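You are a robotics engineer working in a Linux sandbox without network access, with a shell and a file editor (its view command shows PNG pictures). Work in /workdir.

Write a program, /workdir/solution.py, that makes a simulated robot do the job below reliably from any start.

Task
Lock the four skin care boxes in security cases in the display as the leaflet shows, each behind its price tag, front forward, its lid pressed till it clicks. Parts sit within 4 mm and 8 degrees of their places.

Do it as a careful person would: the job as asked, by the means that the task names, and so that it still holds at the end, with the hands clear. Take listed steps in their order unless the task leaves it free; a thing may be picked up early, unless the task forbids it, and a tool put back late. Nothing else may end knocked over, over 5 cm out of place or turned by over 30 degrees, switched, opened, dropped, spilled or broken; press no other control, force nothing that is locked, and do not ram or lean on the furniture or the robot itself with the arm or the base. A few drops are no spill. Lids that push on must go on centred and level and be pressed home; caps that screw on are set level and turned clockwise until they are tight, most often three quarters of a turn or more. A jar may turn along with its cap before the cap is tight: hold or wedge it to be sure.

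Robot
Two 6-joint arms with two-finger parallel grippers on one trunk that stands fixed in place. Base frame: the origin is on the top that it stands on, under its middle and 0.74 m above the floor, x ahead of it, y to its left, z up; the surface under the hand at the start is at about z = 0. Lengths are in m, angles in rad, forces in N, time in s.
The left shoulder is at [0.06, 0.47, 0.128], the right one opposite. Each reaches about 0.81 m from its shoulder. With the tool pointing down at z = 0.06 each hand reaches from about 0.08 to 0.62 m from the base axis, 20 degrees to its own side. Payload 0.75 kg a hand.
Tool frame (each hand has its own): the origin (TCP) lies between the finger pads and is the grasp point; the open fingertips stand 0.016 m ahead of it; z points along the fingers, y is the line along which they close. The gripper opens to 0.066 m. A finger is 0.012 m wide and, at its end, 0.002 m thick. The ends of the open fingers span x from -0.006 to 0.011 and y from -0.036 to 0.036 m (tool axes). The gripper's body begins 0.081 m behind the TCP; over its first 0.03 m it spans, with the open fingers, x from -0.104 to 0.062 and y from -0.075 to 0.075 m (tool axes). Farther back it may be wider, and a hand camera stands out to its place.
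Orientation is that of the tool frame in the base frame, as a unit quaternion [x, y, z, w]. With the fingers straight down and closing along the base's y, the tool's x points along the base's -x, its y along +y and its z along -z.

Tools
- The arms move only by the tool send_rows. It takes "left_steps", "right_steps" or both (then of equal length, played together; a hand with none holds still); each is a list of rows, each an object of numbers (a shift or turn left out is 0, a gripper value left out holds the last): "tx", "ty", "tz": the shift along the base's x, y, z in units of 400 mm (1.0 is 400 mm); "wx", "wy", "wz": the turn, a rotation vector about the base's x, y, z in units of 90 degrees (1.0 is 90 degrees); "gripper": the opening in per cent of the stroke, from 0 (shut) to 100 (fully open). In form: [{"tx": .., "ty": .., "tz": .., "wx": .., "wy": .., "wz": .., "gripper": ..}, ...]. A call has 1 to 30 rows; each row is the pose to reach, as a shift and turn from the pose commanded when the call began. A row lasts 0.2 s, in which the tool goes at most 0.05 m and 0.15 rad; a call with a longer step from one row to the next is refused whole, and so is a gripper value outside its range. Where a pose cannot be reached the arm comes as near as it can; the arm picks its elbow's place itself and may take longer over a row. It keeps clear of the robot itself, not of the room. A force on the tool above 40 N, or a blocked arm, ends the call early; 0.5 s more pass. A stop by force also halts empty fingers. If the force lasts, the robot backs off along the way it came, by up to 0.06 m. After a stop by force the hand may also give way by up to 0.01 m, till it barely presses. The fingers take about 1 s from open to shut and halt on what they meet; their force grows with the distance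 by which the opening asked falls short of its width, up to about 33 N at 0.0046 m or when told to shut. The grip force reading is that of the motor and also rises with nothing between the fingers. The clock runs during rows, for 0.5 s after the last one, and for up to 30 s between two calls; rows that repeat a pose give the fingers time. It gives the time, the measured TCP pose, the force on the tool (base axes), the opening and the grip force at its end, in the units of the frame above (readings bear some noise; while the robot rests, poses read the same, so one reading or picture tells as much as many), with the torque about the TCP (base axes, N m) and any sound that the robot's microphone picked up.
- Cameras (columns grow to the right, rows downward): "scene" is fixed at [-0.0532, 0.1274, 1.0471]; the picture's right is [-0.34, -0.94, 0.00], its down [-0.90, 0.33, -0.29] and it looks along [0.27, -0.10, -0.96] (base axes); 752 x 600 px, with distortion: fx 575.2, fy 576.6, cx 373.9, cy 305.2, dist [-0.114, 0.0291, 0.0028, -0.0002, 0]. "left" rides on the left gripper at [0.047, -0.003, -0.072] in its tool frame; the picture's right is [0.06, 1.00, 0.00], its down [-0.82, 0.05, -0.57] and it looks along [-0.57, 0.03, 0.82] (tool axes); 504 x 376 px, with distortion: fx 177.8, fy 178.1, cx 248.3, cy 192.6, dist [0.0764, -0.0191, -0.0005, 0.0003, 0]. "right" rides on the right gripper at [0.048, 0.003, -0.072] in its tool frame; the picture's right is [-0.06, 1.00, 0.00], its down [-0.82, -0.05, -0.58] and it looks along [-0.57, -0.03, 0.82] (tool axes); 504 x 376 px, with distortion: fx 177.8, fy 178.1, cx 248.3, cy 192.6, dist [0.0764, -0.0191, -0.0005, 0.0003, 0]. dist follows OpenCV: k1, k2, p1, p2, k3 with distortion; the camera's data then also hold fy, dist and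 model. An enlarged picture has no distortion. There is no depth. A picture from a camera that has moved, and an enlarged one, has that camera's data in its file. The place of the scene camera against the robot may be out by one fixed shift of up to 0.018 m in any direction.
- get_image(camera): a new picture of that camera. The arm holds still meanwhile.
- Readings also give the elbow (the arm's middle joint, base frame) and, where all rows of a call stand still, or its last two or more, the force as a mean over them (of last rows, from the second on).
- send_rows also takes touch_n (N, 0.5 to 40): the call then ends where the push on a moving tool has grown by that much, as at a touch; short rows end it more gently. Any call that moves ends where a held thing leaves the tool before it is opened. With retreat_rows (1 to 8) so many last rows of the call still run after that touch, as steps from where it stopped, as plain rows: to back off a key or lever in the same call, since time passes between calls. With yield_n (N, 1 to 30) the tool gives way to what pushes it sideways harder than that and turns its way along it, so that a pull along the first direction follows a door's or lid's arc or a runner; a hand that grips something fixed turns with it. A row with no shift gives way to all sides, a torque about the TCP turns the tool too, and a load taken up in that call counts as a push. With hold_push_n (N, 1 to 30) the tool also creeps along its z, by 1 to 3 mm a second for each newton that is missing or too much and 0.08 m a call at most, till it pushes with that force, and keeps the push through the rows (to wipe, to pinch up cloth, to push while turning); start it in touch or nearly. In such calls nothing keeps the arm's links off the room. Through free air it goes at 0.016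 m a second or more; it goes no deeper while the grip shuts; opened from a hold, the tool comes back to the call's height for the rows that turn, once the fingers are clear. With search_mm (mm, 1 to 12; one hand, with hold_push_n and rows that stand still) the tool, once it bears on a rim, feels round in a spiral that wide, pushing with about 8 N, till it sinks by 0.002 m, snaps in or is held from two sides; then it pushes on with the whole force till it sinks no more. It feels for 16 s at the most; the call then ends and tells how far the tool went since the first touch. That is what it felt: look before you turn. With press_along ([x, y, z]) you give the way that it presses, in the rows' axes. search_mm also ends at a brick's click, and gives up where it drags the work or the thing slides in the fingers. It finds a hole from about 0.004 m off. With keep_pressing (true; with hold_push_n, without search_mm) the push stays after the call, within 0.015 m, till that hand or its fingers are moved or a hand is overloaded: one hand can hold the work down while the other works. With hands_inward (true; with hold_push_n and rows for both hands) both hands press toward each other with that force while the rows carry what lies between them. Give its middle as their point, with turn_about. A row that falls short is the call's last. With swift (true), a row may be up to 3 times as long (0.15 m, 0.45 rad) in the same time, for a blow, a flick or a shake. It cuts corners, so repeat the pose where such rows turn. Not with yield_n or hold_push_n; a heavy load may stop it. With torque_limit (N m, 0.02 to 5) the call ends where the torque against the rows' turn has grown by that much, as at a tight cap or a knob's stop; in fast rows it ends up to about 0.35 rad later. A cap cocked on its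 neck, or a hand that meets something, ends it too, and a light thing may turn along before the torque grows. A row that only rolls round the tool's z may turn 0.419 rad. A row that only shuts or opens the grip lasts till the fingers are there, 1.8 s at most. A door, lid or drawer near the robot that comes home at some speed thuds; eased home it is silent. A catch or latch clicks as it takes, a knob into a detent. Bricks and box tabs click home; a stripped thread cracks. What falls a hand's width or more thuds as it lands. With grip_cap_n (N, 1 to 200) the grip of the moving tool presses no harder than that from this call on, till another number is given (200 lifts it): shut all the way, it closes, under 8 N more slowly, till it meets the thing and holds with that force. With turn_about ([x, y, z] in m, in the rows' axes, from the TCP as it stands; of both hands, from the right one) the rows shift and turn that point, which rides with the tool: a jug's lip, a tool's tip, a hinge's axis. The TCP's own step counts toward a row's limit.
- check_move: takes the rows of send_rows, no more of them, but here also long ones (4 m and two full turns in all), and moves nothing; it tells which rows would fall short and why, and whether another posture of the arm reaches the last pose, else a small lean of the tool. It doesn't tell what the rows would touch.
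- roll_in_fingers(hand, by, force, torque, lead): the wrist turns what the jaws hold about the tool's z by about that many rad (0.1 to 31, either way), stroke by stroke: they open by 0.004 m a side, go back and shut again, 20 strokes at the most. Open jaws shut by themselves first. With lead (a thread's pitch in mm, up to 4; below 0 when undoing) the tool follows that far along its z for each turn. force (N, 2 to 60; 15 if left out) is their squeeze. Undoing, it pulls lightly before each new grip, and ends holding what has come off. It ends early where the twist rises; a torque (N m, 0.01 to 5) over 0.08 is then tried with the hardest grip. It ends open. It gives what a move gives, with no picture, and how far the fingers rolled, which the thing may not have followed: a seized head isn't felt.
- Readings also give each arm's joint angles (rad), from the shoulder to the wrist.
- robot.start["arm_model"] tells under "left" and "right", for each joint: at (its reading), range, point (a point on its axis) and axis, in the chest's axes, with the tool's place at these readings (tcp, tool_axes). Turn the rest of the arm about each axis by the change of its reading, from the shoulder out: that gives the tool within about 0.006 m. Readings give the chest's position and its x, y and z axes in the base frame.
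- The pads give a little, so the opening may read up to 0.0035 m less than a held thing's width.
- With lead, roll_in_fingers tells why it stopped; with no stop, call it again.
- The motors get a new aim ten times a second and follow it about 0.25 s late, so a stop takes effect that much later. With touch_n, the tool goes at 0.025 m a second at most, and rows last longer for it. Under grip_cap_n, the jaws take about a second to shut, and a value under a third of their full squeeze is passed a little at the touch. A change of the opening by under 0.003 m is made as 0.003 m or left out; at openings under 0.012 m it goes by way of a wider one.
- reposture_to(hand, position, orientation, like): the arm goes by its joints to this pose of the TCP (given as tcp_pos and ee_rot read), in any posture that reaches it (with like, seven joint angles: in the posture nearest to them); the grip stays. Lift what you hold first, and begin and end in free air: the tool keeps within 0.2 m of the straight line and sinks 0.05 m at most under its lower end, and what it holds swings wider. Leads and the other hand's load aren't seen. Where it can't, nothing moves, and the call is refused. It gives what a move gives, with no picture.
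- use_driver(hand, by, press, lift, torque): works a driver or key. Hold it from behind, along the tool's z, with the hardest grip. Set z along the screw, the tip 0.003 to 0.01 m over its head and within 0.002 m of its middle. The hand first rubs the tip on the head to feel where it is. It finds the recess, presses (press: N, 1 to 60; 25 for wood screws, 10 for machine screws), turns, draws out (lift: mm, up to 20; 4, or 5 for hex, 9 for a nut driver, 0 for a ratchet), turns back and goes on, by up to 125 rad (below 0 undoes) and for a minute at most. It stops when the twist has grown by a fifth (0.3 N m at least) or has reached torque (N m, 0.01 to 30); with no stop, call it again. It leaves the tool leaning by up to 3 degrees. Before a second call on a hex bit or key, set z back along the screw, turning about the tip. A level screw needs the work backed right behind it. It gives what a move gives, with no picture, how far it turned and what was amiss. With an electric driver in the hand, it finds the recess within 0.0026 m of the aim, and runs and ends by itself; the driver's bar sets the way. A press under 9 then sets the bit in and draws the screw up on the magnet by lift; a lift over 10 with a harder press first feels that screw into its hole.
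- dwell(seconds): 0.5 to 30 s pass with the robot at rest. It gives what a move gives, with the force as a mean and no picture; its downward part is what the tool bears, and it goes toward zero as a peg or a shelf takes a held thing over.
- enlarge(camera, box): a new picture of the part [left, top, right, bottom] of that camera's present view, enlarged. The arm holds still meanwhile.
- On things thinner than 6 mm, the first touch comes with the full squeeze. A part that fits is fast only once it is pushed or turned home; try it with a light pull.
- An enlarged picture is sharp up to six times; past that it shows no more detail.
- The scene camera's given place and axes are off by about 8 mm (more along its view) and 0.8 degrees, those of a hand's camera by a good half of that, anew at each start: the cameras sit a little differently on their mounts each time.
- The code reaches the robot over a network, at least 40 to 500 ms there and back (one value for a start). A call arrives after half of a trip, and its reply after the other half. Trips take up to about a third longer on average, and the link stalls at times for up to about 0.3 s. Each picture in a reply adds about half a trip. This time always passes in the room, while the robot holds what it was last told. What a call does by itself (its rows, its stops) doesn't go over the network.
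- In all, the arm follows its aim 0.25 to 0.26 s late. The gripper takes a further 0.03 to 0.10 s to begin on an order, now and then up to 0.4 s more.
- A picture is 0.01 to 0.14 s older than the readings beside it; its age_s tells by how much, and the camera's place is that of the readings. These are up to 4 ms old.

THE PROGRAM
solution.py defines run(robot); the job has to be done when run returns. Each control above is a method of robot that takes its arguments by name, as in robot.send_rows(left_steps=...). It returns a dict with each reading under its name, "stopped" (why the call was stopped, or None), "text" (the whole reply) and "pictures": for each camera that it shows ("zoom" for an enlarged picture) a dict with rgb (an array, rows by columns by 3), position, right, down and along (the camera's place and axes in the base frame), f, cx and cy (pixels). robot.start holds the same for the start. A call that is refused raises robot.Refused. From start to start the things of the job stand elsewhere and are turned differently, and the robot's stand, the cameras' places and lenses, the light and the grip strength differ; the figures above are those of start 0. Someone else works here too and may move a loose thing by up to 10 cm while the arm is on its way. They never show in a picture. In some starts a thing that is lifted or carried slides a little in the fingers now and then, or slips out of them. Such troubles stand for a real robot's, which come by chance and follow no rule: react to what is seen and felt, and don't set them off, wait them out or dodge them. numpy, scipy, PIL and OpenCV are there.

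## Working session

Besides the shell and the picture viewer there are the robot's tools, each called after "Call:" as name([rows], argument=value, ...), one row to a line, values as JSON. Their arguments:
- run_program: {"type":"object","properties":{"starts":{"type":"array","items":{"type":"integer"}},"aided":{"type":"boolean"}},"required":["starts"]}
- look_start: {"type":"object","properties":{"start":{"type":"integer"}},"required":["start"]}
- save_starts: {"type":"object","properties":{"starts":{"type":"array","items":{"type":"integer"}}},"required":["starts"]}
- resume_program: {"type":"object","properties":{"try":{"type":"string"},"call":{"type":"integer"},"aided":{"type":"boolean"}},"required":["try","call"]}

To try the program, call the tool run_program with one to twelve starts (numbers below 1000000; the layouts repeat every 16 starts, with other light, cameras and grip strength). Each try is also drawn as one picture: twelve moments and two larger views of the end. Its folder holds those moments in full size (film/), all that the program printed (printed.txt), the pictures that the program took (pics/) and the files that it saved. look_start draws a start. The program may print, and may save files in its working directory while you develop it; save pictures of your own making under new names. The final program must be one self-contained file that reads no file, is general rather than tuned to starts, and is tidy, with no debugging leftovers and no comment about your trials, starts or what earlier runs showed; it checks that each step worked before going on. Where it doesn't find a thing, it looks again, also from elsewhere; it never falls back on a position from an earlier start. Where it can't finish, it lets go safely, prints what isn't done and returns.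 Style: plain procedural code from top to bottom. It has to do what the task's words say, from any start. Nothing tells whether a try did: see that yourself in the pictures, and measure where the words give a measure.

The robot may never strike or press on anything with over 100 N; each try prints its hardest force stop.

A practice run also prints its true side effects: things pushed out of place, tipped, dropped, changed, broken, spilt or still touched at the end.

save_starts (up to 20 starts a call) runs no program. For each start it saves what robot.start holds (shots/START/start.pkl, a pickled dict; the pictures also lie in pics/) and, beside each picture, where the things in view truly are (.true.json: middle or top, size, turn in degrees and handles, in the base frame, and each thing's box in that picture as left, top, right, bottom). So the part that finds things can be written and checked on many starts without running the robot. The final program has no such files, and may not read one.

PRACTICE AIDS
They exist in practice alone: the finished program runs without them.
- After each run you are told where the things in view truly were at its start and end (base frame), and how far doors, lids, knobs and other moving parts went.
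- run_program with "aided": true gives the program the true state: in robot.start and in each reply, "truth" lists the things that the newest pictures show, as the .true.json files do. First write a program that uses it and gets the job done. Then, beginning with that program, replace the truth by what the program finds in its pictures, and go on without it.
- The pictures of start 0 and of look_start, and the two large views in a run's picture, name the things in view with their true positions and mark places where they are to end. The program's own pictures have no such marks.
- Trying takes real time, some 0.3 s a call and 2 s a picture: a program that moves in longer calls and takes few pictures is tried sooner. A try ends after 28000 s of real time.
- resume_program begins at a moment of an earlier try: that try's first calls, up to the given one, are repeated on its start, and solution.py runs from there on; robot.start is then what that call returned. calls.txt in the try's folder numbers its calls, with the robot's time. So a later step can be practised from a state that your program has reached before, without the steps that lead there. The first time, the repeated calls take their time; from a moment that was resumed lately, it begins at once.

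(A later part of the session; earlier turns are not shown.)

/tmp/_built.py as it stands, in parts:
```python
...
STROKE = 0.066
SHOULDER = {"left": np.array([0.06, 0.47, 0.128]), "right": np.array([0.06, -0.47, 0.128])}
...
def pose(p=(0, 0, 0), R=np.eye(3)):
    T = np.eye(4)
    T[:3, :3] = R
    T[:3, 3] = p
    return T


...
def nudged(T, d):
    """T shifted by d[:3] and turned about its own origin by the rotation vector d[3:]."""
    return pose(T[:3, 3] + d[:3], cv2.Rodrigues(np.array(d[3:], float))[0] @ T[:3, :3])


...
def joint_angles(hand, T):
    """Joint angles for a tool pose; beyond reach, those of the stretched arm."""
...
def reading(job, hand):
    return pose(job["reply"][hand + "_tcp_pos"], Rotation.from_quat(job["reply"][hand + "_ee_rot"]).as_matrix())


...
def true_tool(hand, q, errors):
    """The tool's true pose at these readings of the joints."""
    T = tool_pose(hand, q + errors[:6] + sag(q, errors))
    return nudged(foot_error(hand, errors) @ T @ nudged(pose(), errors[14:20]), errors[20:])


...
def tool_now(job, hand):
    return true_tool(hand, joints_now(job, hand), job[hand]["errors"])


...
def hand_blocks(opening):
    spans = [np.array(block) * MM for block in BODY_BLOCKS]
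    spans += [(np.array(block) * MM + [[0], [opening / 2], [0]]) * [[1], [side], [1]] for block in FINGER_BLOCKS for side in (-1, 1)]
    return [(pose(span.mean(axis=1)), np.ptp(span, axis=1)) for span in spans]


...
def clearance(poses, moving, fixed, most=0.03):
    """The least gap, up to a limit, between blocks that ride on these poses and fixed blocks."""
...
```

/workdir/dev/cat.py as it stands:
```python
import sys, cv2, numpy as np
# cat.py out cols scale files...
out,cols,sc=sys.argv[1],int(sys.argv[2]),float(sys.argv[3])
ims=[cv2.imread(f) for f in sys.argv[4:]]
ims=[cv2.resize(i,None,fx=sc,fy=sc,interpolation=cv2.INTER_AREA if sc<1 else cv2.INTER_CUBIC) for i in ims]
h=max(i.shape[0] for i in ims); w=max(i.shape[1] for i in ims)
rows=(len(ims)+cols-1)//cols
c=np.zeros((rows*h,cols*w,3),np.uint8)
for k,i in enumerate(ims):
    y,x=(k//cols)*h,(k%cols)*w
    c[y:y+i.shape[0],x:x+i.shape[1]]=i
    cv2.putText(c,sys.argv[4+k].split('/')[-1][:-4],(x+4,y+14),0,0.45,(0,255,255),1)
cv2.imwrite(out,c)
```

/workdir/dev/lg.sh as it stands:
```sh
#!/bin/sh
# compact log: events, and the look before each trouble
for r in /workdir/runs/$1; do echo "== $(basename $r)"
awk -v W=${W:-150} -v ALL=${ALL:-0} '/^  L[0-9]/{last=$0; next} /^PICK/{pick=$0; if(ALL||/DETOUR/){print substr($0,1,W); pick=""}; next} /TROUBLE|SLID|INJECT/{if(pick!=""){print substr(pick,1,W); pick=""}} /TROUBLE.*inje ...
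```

```bash
cd /workdir && python - <<'E' | sed 's/  */ /g'
import sys; sys.path.insert(0,'dev')
from lib import *
m=pickle.load(open('runs/019_start35/moves.pkl','rb'))
for n,name,kw,r in m:
    if n in(197,199,200,231,233,451,453,646,647,648,649,651): 
        h='left' if 'left_steps' in kw else 'right'
        print(n,name,h,len(kw.get(h+'_steps',[])),r[h+'_tcp_pos'],r[h+'_width'],r[h+'_grip_force'],r[h+'_force'],[l for l in r['text'].split('\n') if 'reach' in l])
st,hand,P,foc,truth=pickle.load(open('runs/019_start35/looks/061.pkl','rb')); job=pickle.loads(st); print(tool_now(job,hand), [u for u in truth if 'day' in u['name']])
st,hand,P,foc,truth=pickle.load(open('runs/019_start35/looks/183.pkl','rb')); job=pickle.loads(st); print(tool_now(job,hand),reading(job,hand),job[hand]['command'])
E
cp runs/019_start35/looks/061.jpg view/f1.jpg; python dev/cat.py view/f1.png 2 0.8 runs/019_start35/looks/061.jpg runs/019_start35/looks/183.jpg runs/019_start40/finds/03_scene.jpg; sed -n '/^PICK #647/,/TROUBLE/p' runs/019_start35/log.txt | cut -c1-330
```

```text
197 send_rows right 5 [0.2708, 0.0085, 0.0687] 0.06 0.1 [0.5, 2.3, 1.5] []
199 send_rows right 1 [0.2708, 0.0071, 0.0643] 0.0473 29.5 [1.9, 4.5, 8.2] []
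200 send_rows right 1 [0.2705, 0.0065, 0.0632] 0.0604 0.1 [-0.8, 1.1, 1.5] []
231 send_rows right 5 [0.271, 0.0065, 0.0675] 0.06 0.1 [0.7, 1.3, 1.4] []
233 send_rows right 1 [0.2711, 0.006, 0.0665] 0.0473 29.6 [-0.4, -1.6, 5.1] []
451 send_rows left 3 [0.2656, 0.017, 0.0729] 0.06 0.0 [0.8, -2.4, -1.9] []
453 send_rows left 1 [0.2656, 0.0171, 0.0734] 0.0473 29.5 [1.6, -4.4, 0.2] []
648 send_rows left 25 [0.2322, 0.3709, 0.0909] 0.0655 0.0 [1.3, -1.8, 0.0] []
649 send_rows left 20 [0.2127, 0.42, 0.0736] 0.0655 0.1 [-0.4, -0.4, 2.8] []
651 send_rows left 5 [0.2124, 0.4199, 0.0673] 0.0655 0.1 [-0.3, -0.5, 2.6] ["left hand out of reach, approached as far as the arm can: row 1 (row 1: the arm would meet the robot's body; short by 0.004 m and 0.0 rad)"]
[[-0.008 1. 0.012 0.266]
 [ 1. 0.008 -0.008 0.012]
 [-0.008 0.012 -1. 0.068]
 [ 0. 0. 0. 1. ]] [{'name': 'day cream box', 'centre': [0.267, 0.015, 0.043], 'size': [0.056, 0.04, 0.062], 'yaw': -89.0, 'tilt': 0, 'foot_top_z': [0.012, 0.074]}]
[[ 0.252 -0.967 -0.041 0.219]
 [-0.954 -0.255 0.16 0.422]
 [-0.165 -0.001 -0.986 0.074]
 [ 0. 0. 0. 1. ]] [[ 0.275 -0.956 -0.099 0.213]
 [-0.954 -0.284 0.097 0.42 ]
 [-0.121 0.068 -0.99 0.074]
 [ 0. 0. 0. 1. ]] [[ 0.277 -0.956 -0.097 0.212]
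 [-0.953 -0.286 0.099 0.422]
 [-0.122 0.066 -0.99 0.072]
 [ 0. 0. 0. 1. ]]
PICK #647 t=1314 wide lid [0.219 0.421 0.017] left tilt -10 cost 2.3 slot 1 
  L183 #650 t=1329 l ok 0.0s arm[  0.2   0.7  -0.7 | 0.39  0.18 -0.03] wl:1.00/82
   #651 t=1330 send_rows   left hand out of reach, approached as far as the arm can: row 1 (row 1: the arm would meet the robot's body; short by 0.004 m and 0.0 rad)
  TROUBLE the left arm fell short: out of reach
```

View /workdir/view/f1.png

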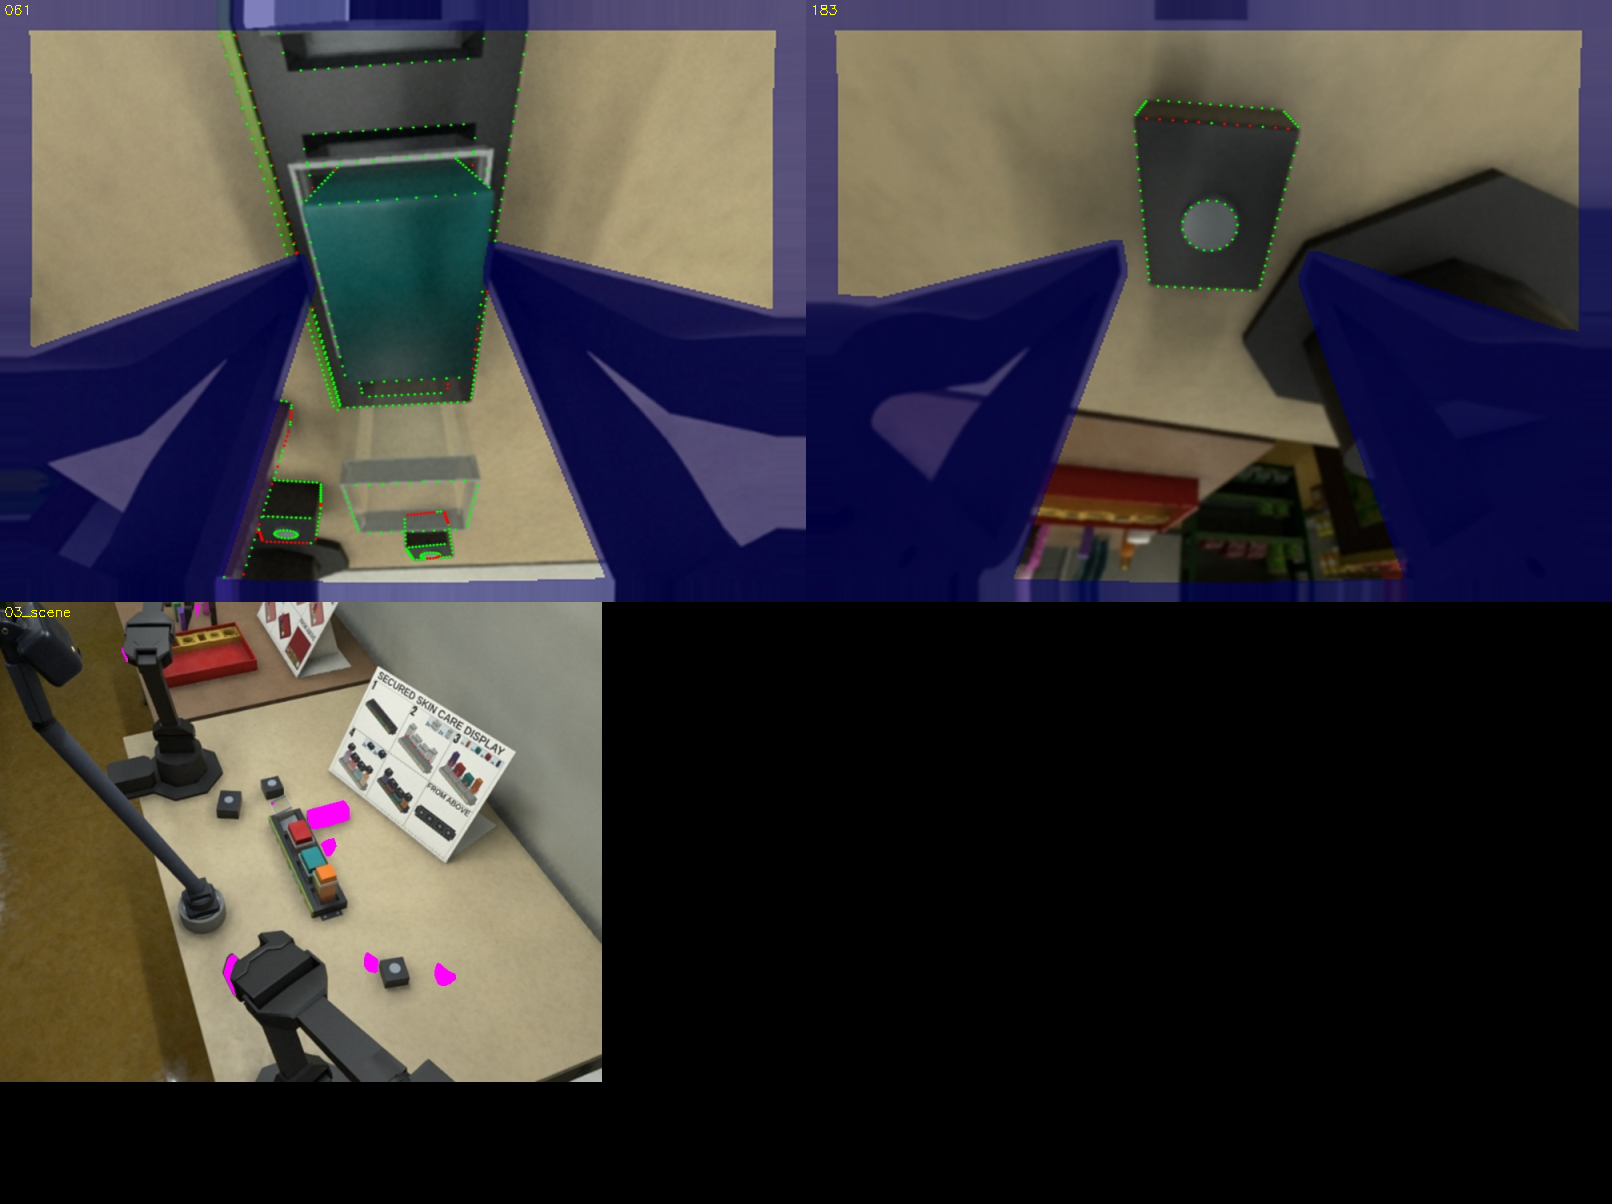

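```bash
cd /workdir && dev/lg.sh '019_start39' | cut -c1-175 | sed -n '1,34p';  dev/lg.sh '019_start33' | cut -c1-175 | sed -n '1,40p'
```

```text
== 019_start39
PICK #33 t=55 wide case [0.347 0.309 0.025] left tilt 0 cost 1.3 slot 1 
  INJECT drop in row 4 of 16
  FITS1 wide case 1s m0.99 z25 t0 err[0 0 0]/0 | m0.82 z25 t180 err[0 0 0]/0 | m0.44 z25 t0 err[-8  8  0]/0
  FOUND wide case [0.348 0.309 0.025] m0.99 z25 t0 err[0 0 0]/0 slot None
SURVEY #54 1.7s []
PICK #178 t=321 sun fluid [0.331 0.496 0.048] left tilt -18 cost 0.9 slot 3 read
  INJECT drop in row 17 of 27
  FITS2 sun fluid 1s m1.00 z17 t90 err[0 0 0]/90
  FOUND sun fluid [0.471 0.159 0.017] m0.94 z17 t90 err[ 2 -1  0]/90 slot None
SURVEY #205 1.5s sf~(471,159,17) []
PICK #205 t=388 sun fluid [0.471 0.159 0.017] left tilt -0 cost 11.0 DETOUR [0.12  0.    0.017] read
PICK #220 t=421 sun fluid [0.118 0.    0.017] left tilt 0 cost 11.0 DETOUR [0.12  0.    0.017] read
PICK #231 t=437 sun fluid [0.119 0.002 0.017] left tilt 0 cost 11.0 DETOUR [0.12  0.    0.017] read
PICK #244 t=456 sun fluid [ 0.119 -0.     0.017] left tilt 0 cost 11.0 DETOUR [0.12  0.    0.017] read
PICK #257 t=474 sun fluid [0.119 0.001 0.017] left tilt 0 cost 11.0 DETOUR [0.12  0.    0.017] read
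PICK #268 t=491 sun fluid [0.12  0.    0.017] left tilt 0 cost 11.0 DETOUR [0.12  0.    0.017] read
PICK #279 t=507 sun fluid [ 0.119 -0.     0.017] left tilt 0 cost 11.0 DETOUR [0.12  0.    0.017] read
PICK #292 t=526 sun fluid [ 0.12  -0.     0.017] left tilt 0 cost 11.0 DETOUR [0.12  0.    0.017] read
PICK #303 t=542 sun fluid [ 0.118 -0.001  0.017] left tilt 0 cost 11.0 DETOUR [0.12  0.    0.017] read
PICK #318 t=563 sun fluid [0.12  0.002 0.017] left tilt 0 cost 11.0 DETOUR [0.12  0.    0.017] read
PICK #329 t=580 sun fluid [ 0.119 -0.     0.017] left tilt 0 cost 11.0 DETOUR [0.12  0.    0.017] read
PICK #340 t=596 sun fluid [ 0.119 -0.001  0.017] left tilt 0 cost 11.0 DETOUR [0.12  0.    0.017] read
PICK #351 t=612 sun fluid [ 0.121 -0.     0.017] left tilt 0 cost 11.0 DETOUR [0.12  0.    0.017] read
PICK #366 t=634 sun fluid [ 0.119 -0.001  0.017] left tilt 0 cost 11.0 DETOUR [0.12  0.    0.017] read
PICK #377 t=651 sun fluid [0.12  0.001 0.017] left tilt 0 cost 11.0 DETOUR [0.12  0.    0.017] read
PICK #388 t=667 sun fluid [0.119 0.    0.017] left tilt 0 cost 11.0 DETOUR [0.12  0.    0.017] read
PICK #399 t=684 sun fluid [ 0.12  -0.001  0.017] left tilt 0 cost 11.0 DETOUR [0.12  0.    0.017] read
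PICK #410 t=700 sun fluid [0.119 0.    0.017] left tilt 0 cost 11.0 DETOUR [0.12  0.    0.017] read
PICK #423 t=719 sun fluid [0.119 0.001 0.017] left tilt 0 cost 11.0 DETOUR [0.12  0.    0.017] read
PICK #434 t=735 sun fluid [0.119 0.001 0.017] left tilt 0 cost 11.0 DETOUR [0.12  0.    0.017] read
PICK #445 t=752 sun fluid [0.119 0.001 0.017] left tilt 0 cost 11.0 DETOUR [0.12  0.    0.017] read
PICK #456 t=768 sun fluid [ 0.12  -0.001  0.017] left tilt 0 cost 11.0 DETOUR [0.12  0.    0.017] read
PICK #471 t=790 sun fluid [0.119 0.001 0.017] left tilt 0 cost 11.0 DETOUR [0.12  0.    0.017] read
== 019_start33
   #284 t=389 send_rows   right hand out of reach, approached as far as the arm can: row 3 (row 3: the arm would meet the robot's body; short by 0.011
PICK #278 t=368 wide lid [ 0.078 -0.327  0.017] right tilt 9 cost 1.4 slot 2 
 L096 #283 t=387 r ok 0.0s  wl:0.89/78
  TROUBLE the right arm fell short: out of reach
SURVEY #294 0.2s []
   #311 t=415 send_rows   right hand out of reach, approached as far as the arm can: row 3 (row 3: the arm would meet the robot's body; short by 0.013
PICK #307 t=401 wide lid [ 0.078 -0.326  0.017] right tilt 9 cost 1.4 slot 2 
 L097 #310 t=413 r ok 0.0s  wl:0.89/81
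  TROUBLE the right arm fell short: out of reach
SURVEY #321 0.2s []
   #366 t=475 send_rows   right hand out of reach, approached as far as the arm can: row 3 (row 3: the arm would meet the robot's body; short by 0.009
PICK #361 t=466 wide lid [ 0.078 -0.326  0.017] right tilt 9 cost 1.4 slot 2 
 L110 #365 t=473 r ok 0.0s  wl:0.92/78
  TROUBLE the right arm fell short: out of reach
SURVEY #376 0.2s []
PICK #377 t=488 tall lid [0.303 0.136 0.017] left tilt -0 cost 0.7 slot 0 
 L120 #398 t=520 l ok 0.2s  inhand[ -0.0 0.0 -0.4 | 0.61 1.13 -0.24] goal[ 2.0 -2.6 14.5 | 0.79 1.72 -0.62] d:0.81/119 s:0.08/7 dc:1.00/17 wl:0.50/20 tl:0.88/35 wl:0.65/24 tc:
  TROUBLE the tall lid does not go in
   #425 t=564 send_rows   right hand out of reach, approached as far as the arm can: row 3 (row 3: the arm would meet the robot's body; short by 0.011
PICK #420 t=548 wide lid [ 0.079 -0.327  0.017] right tilt 10 cost 1.5 slot 2 
 L129 #424 t=562 r ok 0.0s  wl:0.90/81
  TROUBLE the right arm fell short: out of reach
SURVEY #434 0.2s []
   #439 t=587 send_rows   right hand out of reach, approached as far as the arm can: row 3 (row 3: the arm would meet the robot's body; short by 0.011
PICK #435 t=576 wide lid [ 0.078 -0.327  0.017] right tilt 10 cost 1.5 slot 2 
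 L130 #438 t=585 r ok 0.0s  wl:0.93/78
  TROUBLE the right arm fell short: out of reach
SURVEY #448 0.2s []
   #453 t=610 send_rows   right hand out of reach, approached as far as the arm can: row 3 (row 3: the arm would meet the robot's body; short by 0.013
PICK #449 t=599 wide lid [ 0.078 -0.327  0.017] right tilt 10 cost 1.5 slot 2 
 L131 #452 t=608 r ok 0.0s  wl:0.89/81
  TROUBLE the right arm fell short: out of reach
SURVEY #462 0.2s []
   #467 t=633 send_rows   right hand out of reach, approached as far as the arm can: row 3 (row 3: the arm would meet the robot's body; short by 0.011
PICK #463 t=622 wide lid [ 0.078 -0.327  0.017] right tilt 10 cost 1.5 slot 2 
 L132 #466 t=631 r ok 0.0s  wl:0.91/81
  TROUBLE the right arm fell short: out of reach
SURVEY #476 0.2s []
   #481 t=656 send_rows   right hand out of reach, approached as far as the arm can: row 3 (row 3: the arm would meet the robot's body; short by 0.009
```

```bash
cd /workdir && cat > /tmp/a.py <<'E'
import sys; sys.path.insert(0,'dev')
from lib import *
for r,n,c in (('33',130,439),('35',183,651)):
    st,hand,P,foc,truth=pickle.load(open('runs/019_start%s/looks/%03d.pkl'%(r,n),'rb')); job=pickle.loads(st)
    m=[x for x in pickle.load(open('runs/019_start%s/moves.pkl'%r,'rb')) if x[0]==c][0]
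    print([l for l in m[3]['text'].split('\n') if 'reach' in l])
    foot=SHOULDER[hand]*[1,1,0]
    for s in m[2][hand+'_steps']:
        T=nudged(job[hand]['command'],np.array([s.get(k,0) for k in("tx","ty","tz","wx","wy","wz")])*np.repeat([0.4,np.pi/2],3)); q=joint_angles(hand,T)
        Tt=true_tool(hand,q,job[hand]['errors'])
        print(T[:3,3],q,'gap cmd %.3f true %.3f'%tuple(clearance([X],hand_blocks(STROKE),[(pose(foot),(0.18,0.17,0.2))],0.1) for X in (T,Tt)))
    print(T[:3,:3], m[3][hand+'_tcp_pos'])
E
python /tmp/a.py; sed -n 430,441p runs/019_start33/calls.txt; cat dev/x_body.py | head -40
```

```text
["right hand out of reach, approached as far as the arm can: row 3 (row 3: the arm would meet the robot's body; short by 0.011 m and 0.017 rad)"]
[ 0.079 -0.326  0.064] [ 1.554 -0.423  2.583 -0.092  1.168 -0.333] gap cmd 0.012 true 0.013
[ 0.081 -0.326  0.048] [ 1.547 -0.377  2.613 -0.097  1.093 -0.332] gap cmd 0.012 true 0.013
[ 0.082 -0.325  0.033] [ 1.541 -0.324  2.64  -0.102  1.014 -0.317] gap cmd 0.013 true 0.014
[ 0.082 -0.325  0.027] [ 1.538 -0.305  2.648 -0.104  0.986 -0.316] gap cmd 0.013 true 0.013
[ 0.082 -0.325  0.027] [ 1.538 -0.305  2.648 -0.104  0.986 -0.316] gap cmd 0.013 true 0.013
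[[ 0.334 -0.939  0.081]
 [-0.921 -0.343 -0.187]
 [ 0.203 -0.012 -0.979]] [0.0802, -0.3246, 0.0446]
["left hand out of reach, approached as far as the arm can: row 1 (row 1: the arm would meet the robot's body; short by 0.004 m and 0.0 rad)"]
[0.211 0.421 0.061] [-0.384 -0.407  2.575  0.062  1.103 -2.276] gap cmd -0.000 true -0.005
[0.212 0.421 0.046] [-0.381 -0.365  2.605  0.067  1.028 -2.285] gap cmd -0.014 true -0.011
[0.213 0.422 0.031] [-0.378 -0.316  2.632  0.074  0.95  -2.295] gap cmd -0.013 true -0.010
[0.213 0.422 0.025] [-0.377 -0.298  2.641  0.076  0.922 -2.299] gap cmd -0.013 true -0.010
[0.213 0.422 0.025] [-0.377 -0.298  2.641  0.076  0.922 -2.299] gap cmd -0.013 true -0.010
[[ 0.291 -0.952 -0.09 ]
 [-0.949 -0.3    0.101]
 [-0.123  0.056 -0.991]] [0.2124, 0.4199, 0.0673]
430 576.5 s reposture_to
431 576.7 s get_image
432 577.1 s enlarge
433 577.5 s enlarge
434 577.9 s enlarge
435 578.3 s check_move
436 583.7 s send_rows
437 585.2 s send_rows
438 585.5 s get_image
439 587.0 s send_rows
440 588.0 s send_rows
441 591.1 s send_rows

def run(robot):
    job = dict(robot=robot, reply=robot.start, things=[])
    for hand in HANDS:
        job[hand] = dict(errors=np.zeros(len(ERROR_SIZE)))
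        reposture(job, hand, parking(hand))
    rng=np.random.default_rng(int(abs(robot.start['left_tcp_pos'][0])*1e4))
    out=[]; t0=time.time()
    for hand in HANDS:
        side=np.sign(SHOULDER[hand][1])
        home=pose((0.25,0.3*side,0.25),rot_z(-0.7*side)@rot_y(np.pi))
        reposture(job,hand,home); q0=joint_angles(hand,home)
        n=0
        while n<130:
            post=n%2
            c=np.array([0,0,0]) if post else SHOULDER[hand]*[1,1,0]
            a=rng.uniform(-0.3,1.7)*side if post else rng.uniform(-1.75,0.3)*side
            p=c+(rng.uniform(0.06,0.18) if post else rng.uniform(0.1,0.22))*np.array([np.cos(a),np.sin(a),0])+UP*rng.uniform(0.015,0.12)
            T=pose(p,rot_z(rng.uniform(-np.pi,np.pi))@rot_y(np.pi+rng.choice([0,0,9,-9,18,-18,27,-27,36,-36])*DEG))
            q=joint_angles(hand,T)
            gap=clearance([T],hand_blocks(STROKE),FIXED[1:],0.08)
            if room(q)<0.06 or gap<-0.01 or gap>0.06: continue
            high=shifted(T,UP*(0.27-p[2])); 
            away=shifted(high,unit((p-c)*[1,1,0])*0.06); q1=joint_angles(hand,away)
            if room(q1)<0.02: continue
            n+=1
            poses=[tool_pose(hand,q0+(q1-q0)*s) for s in (0.25,0.5,0.75,1)]+[shifted(away,UP*(p[2]-0.27)),T]
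            try: r=robot.check_move(**{hand+'_steps':rows_to(home,poses)})
            except robot.Refused as e: r=dict(text='REFUSED '+str(e))
            out.append((hand,post,T,gap,r['text'],[k for k in r]))
        reposture(job, hand, parking(hand))
    pickle.dump(out,open('body.pkl','wb')); print(time.time()-t0,out[0][4:],out[1][4:])
```

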